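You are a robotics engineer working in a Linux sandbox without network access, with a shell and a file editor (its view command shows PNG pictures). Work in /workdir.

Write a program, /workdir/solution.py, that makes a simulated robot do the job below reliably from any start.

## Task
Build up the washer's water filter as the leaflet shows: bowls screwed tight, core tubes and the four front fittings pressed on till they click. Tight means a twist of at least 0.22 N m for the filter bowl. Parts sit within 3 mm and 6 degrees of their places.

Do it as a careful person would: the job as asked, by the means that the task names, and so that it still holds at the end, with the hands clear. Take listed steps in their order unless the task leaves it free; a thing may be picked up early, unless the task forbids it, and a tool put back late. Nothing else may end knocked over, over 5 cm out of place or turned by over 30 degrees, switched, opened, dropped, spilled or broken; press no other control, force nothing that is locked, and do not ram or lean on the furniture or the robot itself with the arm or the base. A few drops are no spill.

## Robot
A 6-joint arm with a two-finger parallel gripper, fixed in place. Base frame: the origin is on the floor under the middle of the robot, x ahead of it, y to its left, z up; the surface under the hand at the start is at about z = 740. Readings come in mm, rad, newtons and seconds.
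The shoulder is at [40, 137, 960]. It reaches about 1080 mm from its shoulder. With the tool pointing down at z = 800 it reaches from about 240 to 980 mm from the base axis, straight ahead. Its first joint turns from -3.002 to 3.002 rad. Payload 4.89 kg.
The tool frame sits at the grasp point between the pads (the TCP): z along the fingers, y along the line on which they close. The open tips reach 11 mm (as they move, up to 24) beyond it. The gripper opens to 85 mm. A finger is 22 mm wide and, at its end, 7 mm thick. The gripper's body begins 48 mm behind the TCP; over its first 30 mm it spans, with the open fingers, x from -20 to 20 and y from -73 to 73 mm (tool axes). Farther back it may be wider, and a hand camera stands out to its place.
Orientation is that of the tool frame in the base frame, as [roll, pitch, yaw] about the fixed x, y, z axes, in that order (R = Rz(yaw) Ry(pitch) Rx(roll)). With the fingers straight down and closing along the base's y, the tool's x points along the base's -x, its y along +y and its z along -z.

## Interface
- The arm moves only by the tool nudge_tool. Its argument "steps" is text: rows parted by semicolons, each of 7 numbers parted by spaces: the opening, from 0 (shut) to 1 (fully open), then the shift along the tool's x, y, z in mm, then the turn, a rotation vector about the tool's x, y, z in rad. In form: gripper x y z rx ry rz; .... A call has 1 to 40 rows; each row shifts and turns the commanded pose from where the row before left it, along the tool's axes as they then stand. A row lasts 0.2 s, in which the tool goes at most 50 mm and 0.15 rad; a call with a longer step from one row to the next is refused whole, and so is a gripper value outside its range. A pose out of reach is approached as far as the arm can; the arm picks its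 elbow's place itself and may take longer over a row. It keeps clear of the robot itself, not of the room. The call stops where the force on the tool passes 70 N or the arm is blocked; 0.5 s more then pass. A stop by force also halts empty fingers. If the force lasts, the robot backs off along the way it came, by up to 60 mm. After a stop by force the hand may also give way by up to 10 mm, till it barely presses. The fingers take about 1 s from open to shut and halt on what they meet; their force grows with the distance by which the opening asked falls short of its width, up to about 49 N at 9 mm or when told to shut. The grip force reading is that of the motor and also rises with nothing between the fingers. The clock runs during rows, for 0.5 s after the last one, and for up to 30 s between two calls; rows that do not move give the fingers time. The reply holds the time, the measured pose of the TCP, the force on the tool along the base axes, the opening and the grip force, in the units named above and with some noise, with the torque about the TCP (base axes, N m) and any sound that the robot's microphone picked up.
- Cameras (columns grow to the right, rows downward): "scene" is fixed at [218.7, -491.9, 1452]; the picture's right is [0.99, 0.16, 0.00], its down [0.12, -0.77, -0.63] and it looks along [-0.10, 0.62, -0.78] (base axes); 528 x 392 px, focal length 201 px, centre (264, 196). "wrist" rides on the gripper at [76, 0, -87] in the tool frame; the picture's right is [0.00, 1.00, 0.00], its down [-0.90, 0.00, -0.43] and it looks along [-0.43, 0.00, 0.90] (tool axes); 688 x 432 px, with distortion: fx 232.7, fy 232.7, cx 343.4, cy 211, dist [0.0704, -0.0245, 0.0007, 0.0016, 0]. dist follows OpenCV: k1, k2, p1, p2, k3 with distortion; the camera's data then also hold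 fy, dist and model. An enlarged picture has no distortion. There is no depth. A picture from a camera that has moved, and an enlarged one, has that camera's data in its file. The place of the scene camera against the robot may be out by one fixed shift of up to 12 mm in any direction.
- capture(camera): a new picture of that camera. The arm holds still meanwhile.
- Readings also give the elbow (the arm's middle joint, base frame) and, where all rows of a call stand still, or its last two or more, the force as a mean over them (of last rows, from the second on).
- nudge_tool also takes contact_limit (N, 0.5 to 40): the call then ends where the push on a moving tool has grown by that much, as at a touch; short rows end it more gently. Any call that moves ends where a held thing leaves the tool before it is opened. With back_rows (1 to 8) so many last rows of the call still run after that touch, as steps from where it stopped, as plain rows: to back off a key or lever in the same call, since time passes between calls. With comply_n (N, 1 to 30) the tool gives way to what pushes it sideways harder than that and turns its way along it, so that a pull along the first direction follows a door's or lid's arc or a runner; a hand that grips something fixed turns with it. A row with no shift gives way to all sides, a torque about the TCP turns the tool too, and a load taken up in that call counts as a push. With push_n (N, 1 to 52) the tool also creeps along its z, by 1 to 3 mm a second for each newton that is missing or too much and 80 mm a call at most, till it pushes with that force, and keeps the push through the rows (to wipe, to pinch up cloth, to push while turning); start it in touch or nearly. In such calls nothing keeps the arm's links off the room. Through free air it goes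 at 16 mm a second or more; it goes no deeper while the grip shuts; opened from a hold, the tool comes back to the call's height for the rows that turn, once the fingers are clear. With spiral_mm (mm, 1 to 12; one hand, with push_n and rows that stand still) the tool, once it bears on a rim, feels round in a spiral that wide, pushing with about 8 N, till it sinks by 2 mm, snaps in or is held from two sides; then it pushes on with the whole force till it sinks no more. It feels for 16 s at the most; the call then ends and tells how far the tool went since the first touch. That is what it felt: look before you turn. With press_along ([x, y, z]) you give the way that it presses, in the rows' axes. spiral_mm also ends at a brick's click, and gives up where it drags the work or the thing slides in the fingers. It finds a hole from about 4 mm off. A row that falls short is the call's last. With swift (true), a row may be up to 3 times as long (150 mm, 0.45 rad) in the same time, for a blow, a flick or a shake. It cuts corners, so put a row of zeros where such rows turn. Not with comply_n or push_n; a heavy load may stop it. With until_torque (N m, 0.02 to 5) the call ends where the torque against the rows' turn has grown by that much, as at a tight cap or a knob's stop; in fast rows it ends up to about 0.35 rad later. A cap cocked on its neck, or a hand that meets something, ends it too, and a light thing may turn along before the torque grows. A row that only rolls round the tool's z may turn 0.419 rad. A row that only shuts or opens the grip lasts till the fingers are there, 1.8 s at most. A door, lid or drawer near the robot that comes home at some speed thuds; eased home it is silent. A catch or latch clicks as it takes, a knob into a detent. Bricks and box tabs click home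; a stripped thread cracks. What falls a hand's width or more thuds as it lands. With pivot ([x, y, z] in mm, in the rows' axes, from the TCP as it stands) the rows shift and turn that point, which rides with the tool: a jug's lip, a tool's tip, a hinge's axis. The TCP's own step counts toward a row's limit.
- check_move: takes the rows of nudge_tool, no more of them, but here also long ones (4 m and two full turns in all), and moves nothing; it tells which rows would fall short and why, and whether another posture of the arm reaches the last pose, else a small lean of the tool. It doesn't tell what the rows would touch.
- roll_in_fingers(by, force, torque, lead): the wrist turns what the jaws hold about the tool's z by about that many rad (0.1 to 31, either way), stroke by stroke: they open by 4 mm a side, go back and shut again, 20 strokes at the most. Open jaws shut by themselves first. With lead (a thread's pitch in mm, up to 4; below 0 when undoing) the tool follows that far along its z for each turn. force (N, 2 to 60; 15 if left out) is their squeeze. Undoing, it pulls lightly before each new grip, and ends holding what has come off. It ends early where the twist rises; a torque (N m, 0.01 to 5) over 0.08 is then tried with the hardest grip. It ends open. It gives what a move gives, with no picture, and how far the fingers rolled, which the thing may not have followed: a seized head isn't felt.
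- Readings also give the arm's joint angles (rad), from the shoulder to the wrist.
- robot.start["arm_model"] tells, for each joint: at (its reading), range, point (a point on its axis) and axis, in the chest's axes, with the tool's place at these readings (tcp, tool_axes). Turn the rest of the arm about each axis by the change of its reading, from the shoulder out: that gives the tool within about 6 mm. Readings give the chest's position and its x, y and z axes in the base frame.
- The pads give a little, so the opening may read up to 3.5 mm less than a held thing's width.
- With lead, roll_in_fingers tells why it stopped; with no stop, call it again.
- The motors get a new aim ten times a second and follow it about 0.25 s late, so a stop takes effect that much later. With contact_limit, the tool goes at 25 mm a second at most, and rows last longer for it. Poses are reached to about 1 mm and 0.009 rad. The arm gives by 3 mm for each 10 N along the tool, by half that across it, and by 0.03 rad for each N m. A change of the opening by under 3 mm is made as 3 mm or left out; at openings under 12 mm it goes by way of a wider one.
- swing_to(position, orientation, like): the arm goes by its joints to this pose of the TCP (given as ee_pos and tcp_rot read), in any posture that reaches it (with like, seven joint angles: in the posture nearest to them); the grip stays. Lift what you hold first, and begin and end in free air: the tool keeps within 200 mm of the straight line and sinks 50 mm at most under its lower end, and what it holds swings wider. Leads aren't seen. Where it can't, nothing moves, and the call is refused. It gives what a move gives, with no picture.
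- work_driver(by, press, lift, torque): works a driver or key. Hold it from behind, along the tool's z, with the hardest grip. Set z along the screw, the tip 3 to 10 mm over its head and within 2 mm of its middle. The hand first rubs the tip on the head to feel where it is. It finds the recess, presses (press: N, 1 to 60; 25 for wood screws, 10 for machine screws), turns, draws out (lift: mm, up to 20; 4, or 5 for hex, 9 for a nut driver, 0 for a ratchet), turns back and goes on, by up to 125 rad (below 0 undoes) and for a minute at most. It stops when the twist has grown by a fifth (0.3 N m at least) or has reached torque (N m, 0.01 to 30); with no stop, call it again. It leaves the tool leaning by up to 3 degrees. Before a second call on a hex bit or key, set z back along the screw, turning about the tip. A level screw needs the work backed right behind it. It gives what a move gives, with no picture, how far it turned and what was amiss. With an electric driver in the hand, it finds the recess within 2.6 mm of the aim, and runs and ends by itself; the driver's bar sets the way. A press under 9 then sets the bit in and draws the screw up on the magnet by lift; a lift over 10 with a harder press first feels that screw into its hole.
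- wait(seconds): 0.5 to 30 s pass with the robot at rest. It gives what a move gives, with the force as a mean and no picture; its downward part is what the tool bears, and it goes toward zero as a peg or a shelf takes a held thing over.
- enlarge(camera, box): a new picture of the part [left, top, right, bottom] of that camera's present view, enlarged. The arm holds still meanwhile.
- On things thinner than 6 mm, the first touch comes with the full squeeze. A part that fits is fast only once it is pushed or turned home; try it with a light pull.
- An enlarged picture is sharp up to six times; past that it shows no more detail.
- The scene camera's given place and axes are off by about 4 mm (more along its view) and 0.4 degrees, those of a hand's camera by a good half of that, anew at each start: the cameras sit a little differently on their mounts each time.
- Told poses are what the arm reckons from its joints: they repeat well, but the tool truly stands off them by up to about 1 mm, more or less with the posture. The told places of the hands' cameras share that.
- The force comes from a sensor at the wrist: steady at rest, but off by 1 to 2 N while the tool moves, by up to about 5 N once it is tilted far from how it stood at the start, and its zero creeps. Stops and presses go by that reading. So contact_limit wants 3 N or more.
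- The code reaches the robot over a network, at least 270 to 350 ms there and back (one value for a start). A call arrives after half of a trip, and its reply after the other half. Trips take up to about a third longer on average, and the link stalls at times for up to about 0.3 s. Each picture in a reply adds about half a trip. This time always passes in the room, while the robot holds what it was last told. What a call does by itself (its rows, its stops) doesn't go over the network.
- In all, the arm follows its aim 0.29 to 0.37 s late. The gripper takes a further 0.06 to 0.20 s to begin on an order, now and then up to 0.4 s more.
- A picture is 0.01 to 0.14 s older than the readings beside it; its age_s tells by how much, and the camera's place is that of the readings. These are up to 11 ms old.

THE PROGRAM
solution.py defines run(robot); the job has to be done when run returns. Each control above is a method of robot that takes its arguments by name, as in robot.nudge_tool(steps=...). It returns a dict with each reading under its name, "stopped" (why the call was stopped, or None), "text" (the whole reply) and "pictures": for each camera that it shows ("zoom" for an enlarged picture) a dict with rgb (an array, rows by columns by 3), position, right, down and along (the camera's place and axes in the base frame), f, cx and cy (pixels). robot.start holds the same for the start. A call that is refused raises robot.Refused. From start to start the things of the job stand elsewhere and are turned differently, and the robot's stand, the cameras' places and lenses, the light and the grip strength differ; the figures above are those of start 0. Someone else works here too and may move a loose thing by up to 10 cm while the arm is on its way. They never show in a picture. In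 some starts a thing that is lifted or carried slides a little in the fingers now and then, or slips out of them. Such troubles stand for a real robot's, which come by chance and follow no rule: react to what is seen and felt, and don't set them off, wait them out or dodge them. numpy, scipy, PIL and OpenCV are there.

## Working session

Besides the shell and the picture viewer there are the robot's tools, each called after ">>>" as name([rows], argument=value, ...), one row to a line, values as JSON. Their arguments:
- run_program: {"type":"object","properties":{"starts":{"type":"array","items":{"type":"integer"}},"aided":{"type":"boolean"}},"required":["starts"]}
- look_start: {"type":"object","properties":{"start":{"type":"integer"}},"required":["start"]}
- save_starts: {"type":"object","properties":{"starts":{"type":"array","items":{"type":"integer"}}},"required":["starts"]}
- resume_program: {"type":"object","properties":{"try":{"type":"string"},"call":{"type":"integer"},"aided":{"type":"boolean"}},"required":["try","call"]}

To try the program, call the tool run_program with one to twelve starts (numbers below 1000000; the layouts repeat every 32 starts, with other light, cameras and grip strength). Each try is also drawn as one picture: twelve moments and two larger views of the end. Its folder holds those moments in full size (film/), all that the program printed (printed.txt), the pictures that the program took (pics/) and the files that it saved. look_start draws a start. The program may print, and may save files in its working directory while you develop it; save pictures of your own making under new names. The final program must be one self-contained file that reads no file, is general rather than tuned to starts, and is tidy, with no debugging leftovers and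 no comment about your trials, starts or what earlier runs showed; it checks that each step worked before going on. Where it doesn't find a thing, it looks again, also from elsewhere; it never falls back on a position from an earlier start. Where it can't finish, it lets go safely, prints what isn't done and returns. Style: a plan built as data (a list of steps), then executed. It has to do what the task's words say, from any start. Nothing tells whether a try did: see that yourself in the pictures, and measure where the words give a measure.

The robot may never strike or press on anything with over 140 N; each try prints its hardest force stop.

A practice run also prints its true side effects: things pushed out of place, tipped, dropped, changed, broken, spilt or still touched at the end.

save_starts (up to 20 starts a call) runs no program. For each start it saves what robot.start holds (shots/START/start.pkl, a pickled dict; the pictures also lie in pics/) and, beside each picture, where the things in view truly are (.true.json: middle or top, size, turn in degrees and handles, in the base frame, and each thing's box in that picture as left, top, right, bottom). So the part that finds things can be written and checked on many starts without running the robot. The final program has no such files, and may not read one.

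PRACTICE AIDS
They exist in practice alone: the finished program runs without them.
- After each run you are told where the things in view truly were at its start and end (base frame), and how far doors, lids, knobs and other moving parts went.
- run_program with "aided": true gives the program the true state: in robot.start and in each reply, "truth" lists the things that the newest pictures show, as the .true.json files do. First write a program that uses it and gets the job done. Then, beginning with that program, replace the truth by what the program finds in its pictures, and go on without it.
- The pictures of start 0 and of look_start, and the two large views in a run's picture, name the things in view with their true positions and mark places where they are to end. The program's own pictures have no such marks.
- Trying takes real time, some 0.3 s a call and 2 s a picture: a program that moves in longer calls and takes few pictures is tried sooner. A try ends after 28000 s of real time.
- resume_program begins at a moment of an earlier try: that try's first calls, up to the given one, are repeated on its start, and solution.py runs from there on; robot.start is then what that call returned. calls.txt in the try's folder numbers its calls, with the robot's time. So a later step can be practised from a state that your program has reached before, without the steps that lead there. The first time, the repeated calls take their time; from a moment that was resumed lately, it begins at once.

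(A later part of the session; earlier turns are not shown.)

```bash
cd /workdir && ls src dev && wc -l src/* && cat src/a_geometry* src/b_vision*
```

```text
dev:
base.py
base2.py
base3.py
build.sh
data.py
h_close.py
h_log.py
h_survey.py
mont.py
seg.py
seg.sh
sol.py
vis.py

src:
a_geometry.py
b_vision.py
c_finding.py
d_arm.py
e_scene.py
f_job.py
g_plan.py
  191 src/a_geometry.py
  296 src/b_vision.py
  116 src/c_finding.py
  109 src/d_arm.py
  119 src/e_scene.py
  396 src/f_job.py
   31 src/g_plan.py
 1258 total
"""Builds up the washer's water filter, part by part, as its leaflet shows.

Lengths are in mm, angles in rad and forces in N; places are in the base frame.
"""
import re
from dataclasses import dataclass, field

import cv2
import numpy as np
from scipy.ndimage import maximum_filter
from scipy.spatial.transform import Rotation

UP = np.array([0.0, 0.0, 1.0])
TABLE, TRAY, RAIL, PLATE = 740.0, 745.0, 753.0, 770.0


# ------------------------------------------------------------------ the things

@dataclass(frozen=True)
class Kind:
    """A sort of part: a body of revolution, measured up from its foot."""
    name: str
    body: tuple             # stacked cylinders: (from, to, radius)
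    marks: tuple            # further circles on its upper face: (height, radius)
    patch: tuple            # where its colour shows from above: (height, radius)
    colour: str
    grip: tuple             # the stretch that the pads cover: (from, to)
    width: float            # what lies between the pads there
    beside: float = 0.0     # how far off its axis it is taken

    @property
    def height(self):
        return max(self.body[-1][1], *(height for height, _ in self.marks))

    @property
    def radius(self):
        return max(radius for _, _, radius in self.body)


def cartridge(name, colour):
    return Kind(name, ((0, 69.5, 17),), ((67.8, 8), (70, 9.8)), (69.5, 14), colour, (40, 70), 34)


def hose_tail(name, colour):
    return Kind(name, ((0, 17.5, 11.5), (19, 41, 6.7)), ((44.3, 5.6), (44.3, 3.9)), (5, 8),
                colour, (3.5, 17.5), 23)


RING = Kind('seal ring', ((1, 3, 28),), ((2, 21.8),), (3, 25.2), 'red', (-1, 4), 8.5, 24)
TUBE = Kind('core tube', ((0, 77, 7.5),), ((79, 5.5),), (77, 3), 'white', (43, 77), 15)
SEDIMENT = cartridge('sediment cartridge', 'white')
CARBON = cartridge('carbon cartridge', 'black')
RESIN = cartridge('resin cartridge', 'orange')
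CAP = Kind('cartridge cap', ((0, 12, 16.5),), ((13.7, 15.6),), (12, 10), 'green', (2, 12), 33)
BOWL = Kind('filter bowl', ((0, 19, 28), (19, 91.5, 25.5)), ((94.5, 24), (97, 21.9)), (9, 25),
            'blue', (68, 92), 50.6)
GAUGE = Kind('pressure gauge', ((0, 18, 9.5), (18, 30.5, 20.4)), ((32, 19.5), (32, 1.5)),
             (30.5, 14), 'white', (16, 31), 41)
WHEEL = Kind('shut-off wheel', ((0, 17, 9.5), (17, 27, 18.2)), ((29, 6),), (27, 12), 'yellow',
             (14, 28), 37)
INLET = hose_tail('inlet hose tail', 'blue')
OUTLET = hose_tail('outlet hose tail', 'red')

# The head, in its own frame: x runs from the white ring to the orange one.
PLATE_HALF, PLATE_EDGE = np.array([134.6, 67.1]), 768.3
NECKS = [(-85.0, 28.0), (0.0, 28.0), (85.0, 28.0)]
NECK_TOP, NECK_RADIUS = 786.0, 22.0
PAINT_RADII = (30.4, 35.0)
PINS = [(-100.0, -43.0), (-33.8, -43.0), (33.8, -43.0), (100.0, -43.0)]
PIN_TOP, NUT_TOP = 785.0, 773.5


def unit(vector):
    return vector / np.linalg.norm(vector, axis=-1, keepdims=True)


def turn(vector):
    return Rotation.from_rotvec(vector).as_matrix()


def heading(angle):
    return np.array([np.cos(angle), np.sin(angle), 0.0])


def circle(count):
    angles = np.arange(count) * 2 * np.pi / count
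    return np.stack([np.cos(angles), np.sin(angles), 0 * angles], axis=1)


def on_head(pose, points):
    """Base-frame places of points given along the head's x and y and in true heights."""
    x, y, yaw = pose[:3]
    return np.asarray(points, float) @ turn(yaw * UP).T + [x, y, 0]


@dataclass(eq=False)
class Part:
    kind: Kind
    foot: np.ndarray
    axes: np.ndarray = field(default_factory=lambda: np.eye(3))

    @property
    def cylinders(self):
        return [(self.foot, self.axes, *cylinder) for cylinder in self.kind.body]

    @property
    def lean(self):
        return np.arccos(min(self.axes[2, 2], 1))

    def surroundings(self, margin):
        rim = (self.kind.radius + margin) * circle(8)
        local = np.concatenate([rim - margin * UP, rim + self.kind.height * UP])
        return self.foot + local @ self.axes.T

    def moved(self, place, axes):
        return Part(self.kind, place + axes @ self.foot, axes @ self.axes)

    def relative_to(self, place, axes):
        return self.moved(-place @ axes, axes.T)

    def overlaps(self, other):
        apart = np.linalg.norm(self.foot[:2] - other.foot[:2])
        return apart < 0.7 * (self.kind.radius + other.kind.radius)


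def hidden_by_cylinders(eye, points, cylinders, slack=0.4):
    """Which of the points have one of the cylinders between them and the eye."""
    hidden = np.zeros(len(points), bool)
    for foot, axes, low, high, radius in cylinders:
        start, ray = (points - foot) @ axes, (eye - points) @ axes
        rise = np.where(abs(ray[:, 2]) < 1e-6, 1e-6, ray[:, 2])
        first, last = np.sort([(low + slack - start[:, 2]) / rise,
                               (high - slack - start[:, 2]) / rise], axis=0).clip(0, 1)
        nearest = -(start[:, :2] * ray[:, :2]).sum(1) / ((ray[:, :2] ** 2).sum(1) + 1e-9)
        passing = start[:, :2] + nearest.clip(first, last)[:, None] * ray[:, :2]
        hidden |= (last > first) & (np.linalg.norm(passing, axis=1) < radius - slack)
    return hidden


# -------------------------------------------------------------------- the hand

SHOULDER = np.array([60.0, 0.0, 960.0])
ARM_LENGTH, ARM_OFFSET, WRIST_LINK, HAND_LENGTH = 805.0, 133.5, 100.0, 242.0
ROLL_LIMIT = 2.92
FULL_OPENING = 85.0


def fingertip(opening):
    """How far the fingertips reach beyond the TCP."""
    return 0.94 * np.sqrt(57.15 ** 2 - (opening / 2 - 5) ** 2) - 29.5


def hand_boxes(opening):
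    """Boxes (low corner, high corner; tool frame) round fingers, body and camera."""
    tip, gap = fingertip(opening), opening / 2
    finger = [((-11, gap, tip - 14), (11, gap + 8, tip)),
              ((-13, gap, tip - 38), (13, gap + 15, tip - 14)),
              ((-20, max(gap - 12, 0), -48), (20, gap + 33, tip - 38))]
    other = [((x0, -y1, z0), (x1, -y0, z1)) for (x0, y0, z0), (x1, y1, z1) in finger]
    body = [((-20, -73, -78), (20, 73, -48)), ((-45, -65, -260), (45, 65, -78)),
            ((45, -60, -115), (100, 60, -68))]
    return np.array(finger + other + body, float)


def tool_axes(yaw, tilt=0.0):
    """Fingers down, the camera on the side opposite to yaw, the tips swung towards yaw."""
    return turn(yaw * UP) @ np.diag([-1.0, 1.0, -1.0]) @ turn([0, -tilt, 0])


def wrapped(angle):
    return (angle + np.pi) % (2 * np.pi) - np.pi


def arm_posture(tcp, tool):
    """For a pose of the hand: the first joint's angle, the last one's, and the reach to spare."""
    wrist = tcp - HAND_LENGTH * tool[:, 2] - SHOULDER
    swing = np.arctan2(wrist[1], wrist[0]) - np.arcsin(min(ARM_OFFSET / np.hypot(*wrist[:2]), 1))
    sideways = heading(swing + np.pi / 2)
    link = unit(np.cross(tool[:, 2], sideways))
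    stretch = np.linalg.norm(wrist - WRIST_LINK * link - ARM_OFFSET * sideways)
    return swing, np.arctan2(link @ tool[:, 1], -link @ tool[:, 0]), ARM_LENGTH - stretch


def within_reach(tcp, tool):
    _, roll, spare = arm_posture(tcp, tool)
    return spare > 0 and abs(roll) < ROLL_LIMIT and np.hypot(*tcp[:2]) > 330


def bearing(place):
    """The yaw at which the last joint stands in the middle of its range over this place."""
    return arm_posture(np.array([*place[:2], TABLE]), tool_axes(0))[0]


# ---------------------------------------------------------------------- seeing

WHITE = 220.0


class Camera:
    """The wrist camera: its place on the hand, as told and as corrected, and its white."""

    def __init__(self, start):
        picture = start['pictures']['wrist']
        self.f, self.centre = picture['f'], np.array([picture['cx'], picture['cy']])
        self.size = np.array(picture['rgb'].shape[1::-1])
        self.offset = (np.array(picture['position']) - start['ee_pos']) @ self.told(picture)
        self.mount = measured_axes(start).T @ self.told(picture)
        self.correction = np.zeros(6)
        self.gain = np.ones(3, np.float32)

    @staticmethod
    def told(picture):
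        return np.array([picture['right'], picture['down'], picture['along']]).T

    def box(self, tcp, tool, points):
        """The part of the camera's view that holds these points."""
        local = (points - tcp) @ tool @ self.mount - self.offset
        pixels = self.centre + self.f * local[:, :2] / local[:, 2:].clip(20)
        low, high = pixels.min(0).clip(0, self.size), pixels.max(0).clip(0, self.size)
        size = self.size * np.clip(((high - low) / self.size).max(), 0.2, 1)
        corner = ((low + high - size) / 2).clip(0, self.size - size)
        return [int(round(edge)) for edge in (*corner, *(corner + size))]


def measured_axes(reading):
    return Rotation.from_euler('xyz', reading['tcp_rot']).as_matrix()


class View:
    """An enlarged wrist picture with the pose and the opening of the hand that took it."""

    def __init__(self, camera, picture, reading):
        self.camera = camera
        self.image = cv2.GaussianBlur(picture['rgb'].astype(np.float32), (0, 0), 1.0)
        self.size = np.array(self.image.shape[1::-1])
        self.f, self.centre = picture['f'], np.array([picture['cx'], picture['cy']]) - 0.5
        self.told = camera.told(picture)
        self.tcp, self.tool = np.array(reading['ee_pos']), self.told @ camera.mount.T
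        self.opening = reading['opening']

    def pose(self, correction=None):
        correction = self.camera.correction if correction is None else correction
        return (self.tcp + self.told @ (self.camera.offset + correction[:3]),
                self.told @ turn(correction[3:]))

    @property
    def eye(self):
        return self.pose()[0]

    def project(self, points, correction=None):
        eye, axes = self.pose(correction)
        local = (points - eye) @ axes
        return self.centre + self.f * local[..., :2] / local[..., 2:].clip(1)

    def scale(self, points):
        """Pixels per mm at these points."""
        eye, axes = self.pose()
        return self.f / ((points - eye) @ axes[:, 2]).clip(1)

    def sample(self, pixels):
        grid = pixels.reshape(len(pixels), -1, 2).astype(np.float32)
        colours = cv2.remap(self.image, grid, None, cv2.INTER_LINEAR,
                            borderMode=cv2.BORDER_REPLICATE)
        return colours.reshape(*pixels.shape[:-1], 3) * self.camera.gain

    def sees(self, points, cylinders=()):
        """Which of the points lie in the picture with neither hand nor cylinder before them."""
        pixels = self.project(points)
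        seen = ((pixels > 2) & (pixels < self.size - 3)).all(1)
        start, ray = (self.eye - self.tcp) @ self.tool, (points[seen] - self.eye) @ self.tool
        ray[abs(ray) < 1e-6] = 1e-6
        hidden = hidden_by_cylinders(self.eye, points[seen], cylinders)
        for low, high in hand_boxes(self.opening)[:7]:
            first, last = (low - start) / ray, (high - start) / ray
            hidden |= np.minimum(first, last).max(1) < np.maximum(first, last).min(1).clip(None, 1)
        seen[seen] = ~hidden
        return seen

    def from_above(self, grid, height):
        """The picture laid onto a level grid of places, and where it shows that grid."""
        points = np.dstack([grid, np.full(grid.shape[:2], height)])
        coarse = points[::4, ::4]
        seen = self.sees(coarse.reshape(-1, 3)).reshape(coarse.shape[:2])
        seen = seen.repeat(4, 0).repeat(4, 1)[:len(points), :points.shape[1]]
        return self.sample(self.project(points)), seen


def level_grid(centre, half, step):
    offsets = np.arange(-half, half + step / 2, step)
    return np.dstack(np.meshgrid(centre[0] + offsets, centre[1] + offsets))


def blueness(colours):
    return colours[..., 2] - colours[..., 0]


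def match_edges(view, points, tangents, window, signed):
    """Looks up to window mm across each model edge for the picture's edge.

    Gives the pixels found, the normals there, how far off each lay in mm, and a weight.
    A signed edge has blue on its left, seen from above."""
    pixels, scale = view.project(points), view.scale(points)
    along = unit(view.project(points + 0.1 * tangents) - pixels + 1e-9)
    normals = np.stack([along[:, 1], -along[:, 0]], axis=1)
    reach = max(window * np.median(scale), 1.5)
    steps = np.arange(-np.ceil(2 * reach) - 3, np.ceil(2 * reach) + 4) / 2
    profile = view.sample(pixels[:, None] + steps[None, :, None] * normals[:, None])
    change, steps = profile[:, 4:] - profile[:, :-4], steps[2:-2]
    strength = blueness(change) if signed else np.linalg.norm(change, axis=2)
    before, middle, after = strength[:, :-2], strength[:, 1:-1], strength[:, 2:]
    merit = middle * (middle >= before) * (middle > after) / (1 + (steps[1:-1] / reach) ** 2)
    best = np.arange(len(points)), merit.argmax(1)
    bend = np.minimum(before[best] - 2 * middle[best] + after[best], -1e-6)
    shift = steps[1:-1][best[1]] + (0.25 * (before[best] - after[best]) / bend).clip(-0.5, 0.5)
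    weight = merit[best].clip(0) ** 2 / (merit[best] ** 2 + 6.0 ** 2)
    return pixels + shift[:, None] * normals, normals, shift / scale, weight


def align(views, model, guess, spread, windows):
    """Fits a model's parameters so that its edges lie on the pictures' edges.

    spread says how far each parameter may be off. Gives the parameters and, for each
    view, the share of the visible edges that the picture bears out."""
    guess, spread = np.array(guess, float), np.array(spread, float)
    values = guess.copy()
    for window in windows:
        matches = []
        for view in views:
            local, tangents = model.edges(values, view)
            if len(local) >= 8:
                points = model.place(values, local)
                tangents = model.place(values, local + tangents) - points
                found, normals, _, weight = match_edges(view, points, tangents, window,
                                                        model.signed)
                matches.append((view, local, found, normals / view.scale(points)[:, None], weight))
        if not matches:
            break

        def misfit(trial):
            return np.concatenate([((model.project(trial, view, local) - found) * normals).sum(1)
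                                   for view, local, found, normals, _ in matches])

        weights = np.concatenate([match[-1] for match in matches])
        errors = misfit(values)
        slopes = np.stack([(misfit(values + 1e-3 * step) - errors) / 1e-3
                           for step in np.diag(spread)], axis=1)
        move = np.zeros(len(values))
        for tolerance in np.array([1, 0.5, 0.3, 0.2, 0.2]) * window:
            trust = weights / (1 + ((errors + slopes @ move) / tolerance) ** 2) / window ** 2
            move = -np.linalg.solve(slopes.T @ (trust[:, None] * slopes) + np.eye(len(move)),
                                    slopes.T @ (trust * errors) + (values - guess) / spread)
        values = values + move * spread
        model.adopt(values)
    return values, np.array([support(view, model, values) for view in views])


def support(view, model, values):
    """The share of a model's visible edges that the picture shows; nan if few are in view."""
    local, tangents = model.edges(values, view)
    if len(local) < 20:
        return np.nan
    points = model.place(values, local)
    tangents = model.place(values, local + tangents) - points
    _, _, off, weight = match_edges(view, points, tangents, 1.5, model.signed)
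    return np.mean(weight / (1 + (off / np.maximum(0.6, 1 / view.scale(points))) ** 4))


class Model:
    """Edges in a frame of their own, which the parameters place in the room."""
    signed = False

    def __init__(self, others=()):
        self.others = list(others)

    def project(self, values, view, local):
        return view.project(self.place(values, local))

    def adopt(self, values):
        pass


class HeadModel(Model):
    """The head's painted rings and the plate's far edges; parameters x, y, yaw."""
    signed = True

    def place(self, values, local):
        return on_head(values, local)

    def edges(self, values, view):
        spokes = circle(72)
        lines = [((x, y, PLATE) + radius * spokes, way * np.cross(UP, spokes))
                 for x, y in NECKS for radius, way in zip(PAINT_RADII, (1, -1))]
        eye = (view.eye - [*values[:2], 0]) @ turn(values[2] * UP)
        for outward in circle(4):
            along = np.cross(UP, outward)
            distance, length = abs(outward[:2]) @ PLATE_HALF, abs(along[:2]) @ PLATE_HALF
            if eye @ outward < distance - 10:
                steps = np.arange(5 - length, length - 4, 5)[:, None]
                lines.append((distance * outward + PLATE_EDGE * UP + steps * along,
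                              np.tile(along, (len(steps), 1))))
        local, tangents = (np.concatenate(column) for column in zip(*lines))
        hiding = [(*cylinder[:4], cylinder[4] + 2)
                  for cylinder in head_cylinders(values) + self.others]
        seen = view.sees(on_head(values, local), hiding)
        return local[seen], tangents[seen]


class MountModel(HeadModel):
    """The head's pose, followed by the six corrections of the camera's mount."""

    def __init__(self, camera):
        super().__init__()
        self.camera = camera

    def project(self, values, view, local):
        return view.project(self.place(values, local), values[3:])

    def adopt(self, values):
        self.camera.correction = values[3:]


def head_cylinders(pose):
    necks = [(on_head(pose, (x, y, 0)), np.eye(3), PLATE, NECK_TOP, NECK_RADIUS) for x, y in NECKS]
    return necks + [(on_head(pose, (x, y, 0)), np.eye(3), PLATE, PIN_TOP, 6) for x, y in PINS]


def spot_head(view, step=3.0):
    """Searches a view for the blue plate with its three rings; gives its pose and a score."""
    ahead = view.eye + 150 * view.pose()[1][:, 2]
    grid = level_grid(ahead, 540, step)
    colours, seen = view.from_above(grid, PLATE)
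    blue = (blueness(colours) / (colours.sum(2) + 30) * 25 - 2).clip(-1, 1) * seen
    near = level_grid((0, 0), 168, step)
    best = (-1.0, None)
    for yaw in np.radians(np.arange(0, 360, 4)):
        local = near @ turn(yaw * UP)[:2, :2]
        outside = (abs(local) - PLATE_HALF).max(2)
        off_neck = np.min([np.linalg.norm(local - neck, axis=2) for neck in NECKS], axis=0)
        plate = (outside < 0) & (off_neck > PAINT_RADII[1])
        rest = ((outside > 0) & (outside < 15)) | (abs(off_neck - 27) < 8)
        template = (plate / plate.sum() - rest / rest.sum()) / 2
        scores = cv2.filter2D(blue.astype(np.float32), -1, template, borderType=cv2.BORDER_CONSTANT)
        cell = np.unravel_index(scores.argmax(), scores.shape)
        if scores[cell] > best[0]:
            best = (scores[cell], np.array([*grid[cell], yaw]))
    return best[1], best[0]


class PartModel(Model):
    """A part's rims and outline; parameters: its shift along and lean about a frame's axes."""

    def __init__(self, part, others=(), frame=np.eye(3), pivot=0.0):
        super().__init__(others)
        self.part, self.frame, self.pivot = part, frame, pivot

    def placed(self, values):
        axes = turn(self.frame[:, :2] @ values[3:5]) @ self.part.axes
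        swing = self.pivot * (self.part.axes[:, 2] - axes[:, 2])
        return Part(self.part.kind, self.part.foot + self.frame @ values[:3] + swing, axes)

    def place(self, values, local):
        part = self.placed(values)
        return part.foot + local @ part.axes.T

    def edges(self, values, view):
        part = self.placed(values)
        eye = (view.eye - part.foot) @ part.axes
        lines = []
        for low, high, radius in part.kind.body:
            lines += [rim_line(low, radius), rim_line(high, radius)]
            heights = np.arange(low + 1.5, high - 1, 2.5)[:, None]
            apart = np.arccos(min(radius / np.hypot(*eye[:2]), 1))
            if np.hypot(*eye[:2]) > 0.15 * eye[2] + radius:
                lines += [(radius * heading(angle) + heights * UP, 0 * heights + UP)
                          for angle in np.arctan2(eye[1], eye[0]) + np.array([apart, -apart])]
        local, tangents = (np.concatenate(column) for column in zip(*lines))
        facing = ~hidden_by_cylinders(view.eye, self.place(values, local), part.cylinders)
        lines = [(local[facing], tangents[facing])]
        lines += [rim_line(*mark) for mark in part.kind.marks if eye[2] > part.kind.height]
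        local, tangents = (np.concatenate(column) for column in zip(*lines))
        seen = view.sees(self.place(values, local), self.others)
        return local[seen], tangents[seen]


def rim_line(height, radius):
    spokes = circle(int(2.5 * radius) + 8)
    return height * UP + radius * spokes, np.cross(UP, spokes)
```

```bash
cd /workdir && cat src/c_finding* src/d_arm* src/e_scene*
```

```text
# --------------------------------------------------------------- finding parts

HUES = {'red': (3, 12, 0.3, 0.5), 'orange': (36, 9, 0.28, 0.44), 'yellow': (57, 8, 0.25, 0.4),
        'green': (140, 25, 0.06, 0.15), 'blue': (215, 20, 0.15, 0.35),
        'wood': (36, 14, 0.06, 0.12)}
GRID_STEP = 2.5
LEAST_MERIT = 0.08
RIGID = (1e-4, 1e-4)


def ramp(values, none, full):
    return ((values - none) / (full - none)).clip(0, 1)


def likeness(colours, name):
    """How well white-balanced pixels answer to a colour's name, from 0 to 1."""
    colours = (colours / WHITE).astype(np.float32)
    hue, saturation, value = cv2.split(cv2.cvtColor(colours, cv2.COLOR_RGB2HSV))
    if name == 'white':
        return (ramp(-blueness(colours) / (value + 0.01), 0.09, 0.02) * ramp(saturation, 0.2, 0.12)
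                * ramp(value, 0.4, 0.6))
    if name == 'black':
        return ramp(value, 0.7, 0.55) * ramp(saturation, 0.35, 0.2)
    middle, width, pale, full = HUES[name]
    off = abs((hue - middle + 180) % 360 - 180)
    return ramp(off, width + 5, width) * ramp(saturation, pale, full)


def colour_match(views, part, others=()):
    """How much of what the views show of a part's coloured face has its colour."""
    height, radius = part.kind.patch
    points = part.foot + (height * UP + radius * circle(24)) @ part.axes.T
    pixels = np.concatenate([view.sample(view.project(points))[view.sees(points, others)]
                             for view in views])
    return likeness(pixels[None], part.kind.colour).mean() if len(pixels) else 0.0


def coloured_spots(views, kind, grid):
    """Parts, with scores, wherever the views agree on a face of this kind's colour and size."""
    height, radius = kind.patch
    outline = max(size for low, high, size in kind.body if low <= height <= high)
    distance = np.linalg.norm(level_grid((0, 0), 40, GRID_STEP), axis=2)
    inside, outside = abs(distance - radius) < 2.5, abs(distance - outline - 6) < 3
    template = inside / inside.sum() - outside / outside.sum()
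    spots = []
    for level in (RAIL if kind is RING else TRAY, TABLE, PLATE):
        total, count = 0, 0.5
        for view in views:
            colours, seen = view.from_above(grid, level + height)
            total, count = total + likeness(colours, kind.colour) * seen, count + seen
        scores = cv2.filter2D(total / count, -1, template) * (count > 2)
        peaks = map(tuple, np.argwhere((scores == maximum_filter(scores, 11)) & (scores > 0.15)))
        spots += [(Part(kind, np.array([*grid[peak], level])), scores[peak]) for peak in peaks]
    return sorted(spots, key=lambda spot: -spot[1])


def fit_part(views, part, others, spread, windows, **frame):
    """Refines a part's pose; gives the part and how well the views bear it out."""
    model = PartModel(part, others, **frame)
    values, shares = align(views, model, np.zeros(5), spread, windows)
    shares = shares[~np.isnan(shares)]
    return model.placed(values), (shares.mean() if len(shares) else np.nan)


def find_parts(views, wanted, grid, head, mounted):
    """The likeliest standing parts in the views, as many of each kind as are wanted."""
    hiding = head_cylinders(head) + [cylinder for part in mounted for cylinder in part.cylinders]
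    candidates = []
    for kind in dict.fromkeys(wanted):
        spots = [spot for spot in coloured_spots(views, kind, grid)
                 if can_stand(spot[0], head) and not any(map(spot[0].overlaps, mounted))]
        for spot, contrast in spots[:16 + 4 * wanted.count(kind)]:
            ends = np.array([spot.foot + UP, spot.foot + kind.height * UP])
            near = sorted((view for view in views if view.sees(ends, hiding).any()),
                          key=lambda view: np.linalg.norm(view.eye - spot.foot))[:5]
            if len(near) >= 2:
                part, share = fit_part(near, spot, hiding, (5, 5, 2, *RIGID), (5, 3, 2, 1.5, 1))
                merit = share ** 2 * np.sqrt(contrast * colour_match(near, part, hiding))
                candidates.append((merit * len(near) / (len(near) + 1), part))
    found = []
    for merit, part in sorted((pair for pair in candidates if pair[0] > LEAST_MERIT),
                              key=lambda pair: -pair[0]):
        missing = wanted.count(part.kind) - sum(other.kind is part.kind for other in found)
        if missing and not any(map(part.overlaps, found)):
            found.append(part)
    return found


def can_stand(part, head):
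    """Whether something lies under a part's foot: the plate at its height, else the table."""
    local = (part.foot - [*head[:2], 0]) @ turn(head[2] * UP)
    return (abs(local[:2]) < PLATE_HALF).all() == (part.foot[2] == PLATE)


def bare_places(views, grid):
    """Places on the table with nothing but plain wood for a hand's width around."""
    busy, count = False, 0
    for view in views:
        colours, seen = view.from_above(grid, TABLE)
        steps = cv2.morphologyEx(colours, cv2.MORPH_GRADIENT, np.ones((3, 3))).max(2)
        inner = cv2.erode(seen.astype(np.uint8), np.ones((15, 15))) > 0
        busy = busy | inner & ((steps > 40) | (likeness(colours, 'wood') < 0.2))
        count = count + inner
    room = cv2.distanceTransform((~busy & (count > 0)).astype(np.uint8), cv2.DIST_L2, 3)
    return grid[room * GRID_STEP > 55]


def rail_direction(view, ring):
    """The yaw of the rail under a ring: the way that the edges inside the ring run."""
    grid = level_grid(ring.foot, 18, 0.5)
    grey = view.from_above(grid, ring.foot[2])[0].mean(2)
    down_y, along_x = np.gradient(grey)
    inside = np.linalg.norm(grid - ring.foot[:2], axis=2) < 16
    return np.angle(((along_x + 1j * down_y)[inside] ** 2).sum()) / 2 + np.pi / 2


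# ---------------------------------------------------------------------- moving

class Trouble(Exception):
    """Something did not go as it should."""


class Arm:
    """Moves the hand to poses in the base frame and keeps track of the commanded one."""

    def __init__(self, robot):
        self.robot, self.reading = robot, robot.start
        self.camera = Camera(robot.start)
        self.opening = min(robot.start['opening'], FULL_OPENING)
        self.aim, self.axes = self.tcp, self.tool
        self.heard = ''

    @property
    def tcp(self):
        return np.array(self.reading['ee_pos'], float)

    @property
    def tool(self):
        return measured_axes(self.reading)

    @property
    def force(self):
        return np.array(self.reading['ft_force'], float)

    def nudge(self, poses, opening=None, **options):
        """One call with a row for each pose; tells whether it ran to its end."""
        self.opening = self.opening if opening is None else min(opening, FULL_OPENING)
        chain = [(self.aim, self.axes), *poses]
        rows = [(self.opening / FULL_OPENING, *((end - start) @ before),
                 *Rotation.from_matrix(before.T @ after).as_rotvec())
                for (start, before), (end, after) in zip(chain, poses)]
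        self.reading = self.robot.nudge_tool(
            steps='; '.join(' '.join(f'{value:.5f}' for value in row) for row in rows), **options)
        self.aim, self.axes = poses[-1]
        text, stopped = self.reading['text'], self.reading['stopped']
        row = re.search(r'stopped in row (\d+)', text)
        if row and "row's line" in text:
            (start, _), (end, self.axes) = chain[int(row[1]) - 1:int(row[1]) + 1]
            along = unit(end - start + 1e-9)
            self.aim = start + along * ((self.tcp - start) @ along)
        elif stopped:
            self.aim, self.axes = self.tcp, self.tool
        self.listen()
        return not stopped

    def listen(self):
        self.heard += ' '.join(re.findall(r'heard: (.*)', self.reading['text']))
        if 'left the tool' in (self.reading['stopped'] or ''):
            raise Trouble('the part slipped out of the fingers')

    def move(self, *waypoints, step=40.0, opening=None, **options):
        """Goes straight from one (place, axes) to the next; tells whether nothing stopped it."""
        poses, (start, before) = [], (self.aim, self.axes)
        for end, after in waypoints:
            first, last = self.attitude(start, before), self.attitude(end, after)
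            count = int(np.ceil(max(np.linalg.norm(end - start) / step,
                                    np.linalg.norm(last - first) / 0.13, 1e-6)))
            for share in np.arange(1, count) / count:
                yaw, *lean = first + share * (last - first)
                poses.append((start + share * (end - start), tool_axes(yaw) @ turn(lean)))
            poses.append((end, after))
            start, before = end, after
        return all(self.nudge(poses[row:row + 40], opening, **options)
                   for row in range(0, len(poses), 40))

    @staticmethod
    def attitude(place, axes):
        """The hand's yaw, counted within the last joint's range, and its lean from there."""
        middle = bearing(place)
        yaw = middle + wrapped(np.arctan2(-axes[0, 1], axes[1, 1]) - middle)
        return np.array([yaw, *Rotation.from_matrix(tool_axes(yaw).T @ axes).as_rotvec()])

    def shift(self, offset, **options):
        return self.move((self.aim + offset, self.axes), **options)

    def go(self, *waypoints, opening=None):
        """Moves through free air and comes to rest, taking up any drift of the commanded pose."""
        place, axes = goal = waypoints[-1]
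        if not self.move(*waypoints, goal, goal, opening=opening):
            raise Trouble(f"the arm was stopped: {self.reading['stopped']}")
        twist = Rotation.from_matrix(axes @ self.tool.T).magnitude()
        if np.linalg.norm(place - self.tcp) > 1.8 or twist > 0.012:
            self.aim, self.axes = self.tcp, self.tool
            self.move(goal, goal, goal)

    def grip(self, opening):
        self.nudge([(self.aim, self.axes)], opening)

    def rest(self, rows=2, **options):
        return self.nudge([(self.aim, self.axes)] * rows, **options)

    def roll(self, **options):
        self.reading = self.robot.roll_in_fingers(**options)
        self.aim, self.axes = self.tcp, self.tool
        self.opening = min(self.reading['opening'], FULL_OPENING)
        self.listen()

    def look(self, points=None):
        """An enlarged picture of these points, or else of the view ahead of the fingers."""
        box = ([int(edge) for edge in np.tile(self.camera.size, 2) * (0.11, 0, 0.89, 0.78)]
               if points is None else self.camera.box(self.tcp, self.tool, points))
        reply = self.robot.enlarge(camera='wrist', box=box)
        return View(self.camera, reply['pictures']['zoom'], self.reading)


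# ----------------------------------------------------------- what stands where

@dataclass(frozen=True)
class Step:
    """One part to go onto the head."""
    kind: Kind
    spot: tuple             # its place, along the head's x and y
    entry: float            # the height of its foot as it meets what it goes onto
    home: float             # the height of its foot in the end
    fastening: str          # 'lay', 'slip', 'click' or 'screw'

    def __str__(self):
        return f'{self.kind.name} at {self.spot[0]:+.0f} mm along the head'


class Scene:
    """What is known of the head, the parts on it and the parts that stand about."""

    def __init__(self):
        self.head = None
        self.mounted, self.loose, self.bare = [], [], np.zeros((0, 2))

    def in_place(self, step, height=None):
        return Part(step.kind, on_head(self.head, (*step.spot, height or step.home)))

    def parts(self, besides=None):
        return [part for part in self.loose if part is not besides] + [
            self.in_place(step) for step in self.mounted if step is not besides]

    def cylinders(self, besides=None):
        return head_cylinders(self.head) + [
            cylinder for part in self.parts(besides) for cylinder in part.cylinders]

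    def obstacles(self, besides=None):
        """Points on everything that the hand has to keep off."""
        plate = np.mgrid[-1:1:28j, -1:1:15j, 1:2].reshape(3, -1).T * [*PLATE_HALF, PLATE]
        points = [on_head(self.head, plate)]
        for foot, axes, low, high, radius in self.cylinders(besides):
            points += [foot + (height * UP + radius * circle(20)) @ axes.T
                       for height in np.arange(high + 3, low, -9)]
            points.append(foot + (high * UP + radius / 2 * circle(8)) @ axes.T)
        return np.concatenate(points)

    def tallest(self, start, end):
        """The height of the tallest thing near the way from start to end."""
        if self.head is None:
            return TABLE + 200
        points, way = self.obstacles(), (end - start)[:2]
        offsets = points[:, :2] - start[:2]
        along = (offsets @ way / (way @ way + 1e-9)).clip(0, 1)
        near = np.linalg.norm(offsets - along[:, None] * way, axis=1) < 130
        return points[near, 2].max(initial=PLATE)

    def free_place(self, near):
        """The nearest bare place on the table that is easily reached and has room around it."""
        places = self.bare[abs(np.linalg.norm(self.bare - SHOULDER[:2], axis=1) - 640) < 160]
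        for part in self.loose:
            places = places[np.linalg.norm(places - part.foot[:2], axis=1) > 110]
        if not len(places):
            raise Trouble('no free place on the table')
        return np.array([*places[np.linalg.norm(places - near[:2], axis=1).argmin()], TABLE])


def clearance(points, tcp, tool, opening):
    """How far the hand stays from the nearest of these points, up to 15 mm."""
    local = (points[np.linalg.norm(points - tcp, axis=1) < 200] - tcp) @ tool
    boxes = hand_boxes(opening)[:, :, None]
    outside = np.maximum(boxes[:, 0] - local, local - boxes[:, 1]).clip(0)
    return np.linalg.norm(outside, axis=2).min(initial=15)


def grasp_point(part, tool):
    """Where the TCP goes to take a standing part with the hand turned like this."""
    low, high = part.kind.grip
    half, lean = (high - low) / 2, np.arccos(min(-tool[2, 2], 1))
    dip = max(half * np.cos(lean) + 11 * np.sin(lean) - half, 0)
    return (part.foot + (low + half + dip) * UP + part.kind.beside * tool[:, 1]
            - (fingertip(part.kind.width) - half) * tool[:, 2])


def open_width(kind):
    return kind.width + (10 if kind is RING else 18)


def choose_grasp(part, points, liked_yaw, period=2 * np.pi):
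    """The hand's axes for taking a part: upright if that reaches, and clear of the points."""
    options = []
    for tilt in (0, 0.3, -0.3, -0.5, -0.7, -0.85, -1):
        for yaw in liked_yaw + np.radians(np.arange(0, 360, 6)):
            tool = tool_axes(yaw, tilt)
            tcp = grasp_point(part, tool)
            if within_reach(tcp, tool) and within_reach(tcp + 60 * UP, tool):
                room = clearance(points, tcp, tool, open_width(part.kind))
                amiss = abs(wrapped((yaw - liked_yaw) * 2 * np.pi / period)) * 2 * np.pi / period
                options.append((room - 2 * amiss - 5 * abs(tilt), room, tool))
        roomy = [option for option in options if option[1] > 4]
        if roomy and tilt <= 0:
            return max(roomy, key=lambda option: option[0])[2]
    options = [option for option in options if option[1] > 0]
    if not options:
        raise Trouble(f'no way to take the {part.kind.name}')
    return max(options, key=lambda option: option[1])[2]


def way_up(place, axes, height):
    """Waypoints from a pose up to a height: straight up, then inwards where the reach ends."""
    waypoints, top = [], place
    while top[2] < height and within_reach(top + 5 * UP, axes):
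        top = top + 5 * UP
    if top[2] > place[2]:
        waypoints.append((top, axes))
    if top[2] < height:
        top, inwards = np.array([*top[:2], height]), unit((SHOULDER - top) * [1, 1, 0])
        while arm_posture(top, axes)[2] < 0:
            top = top + 5 * inwards
        waypoints.append((top, axes))
    return waypoints
```

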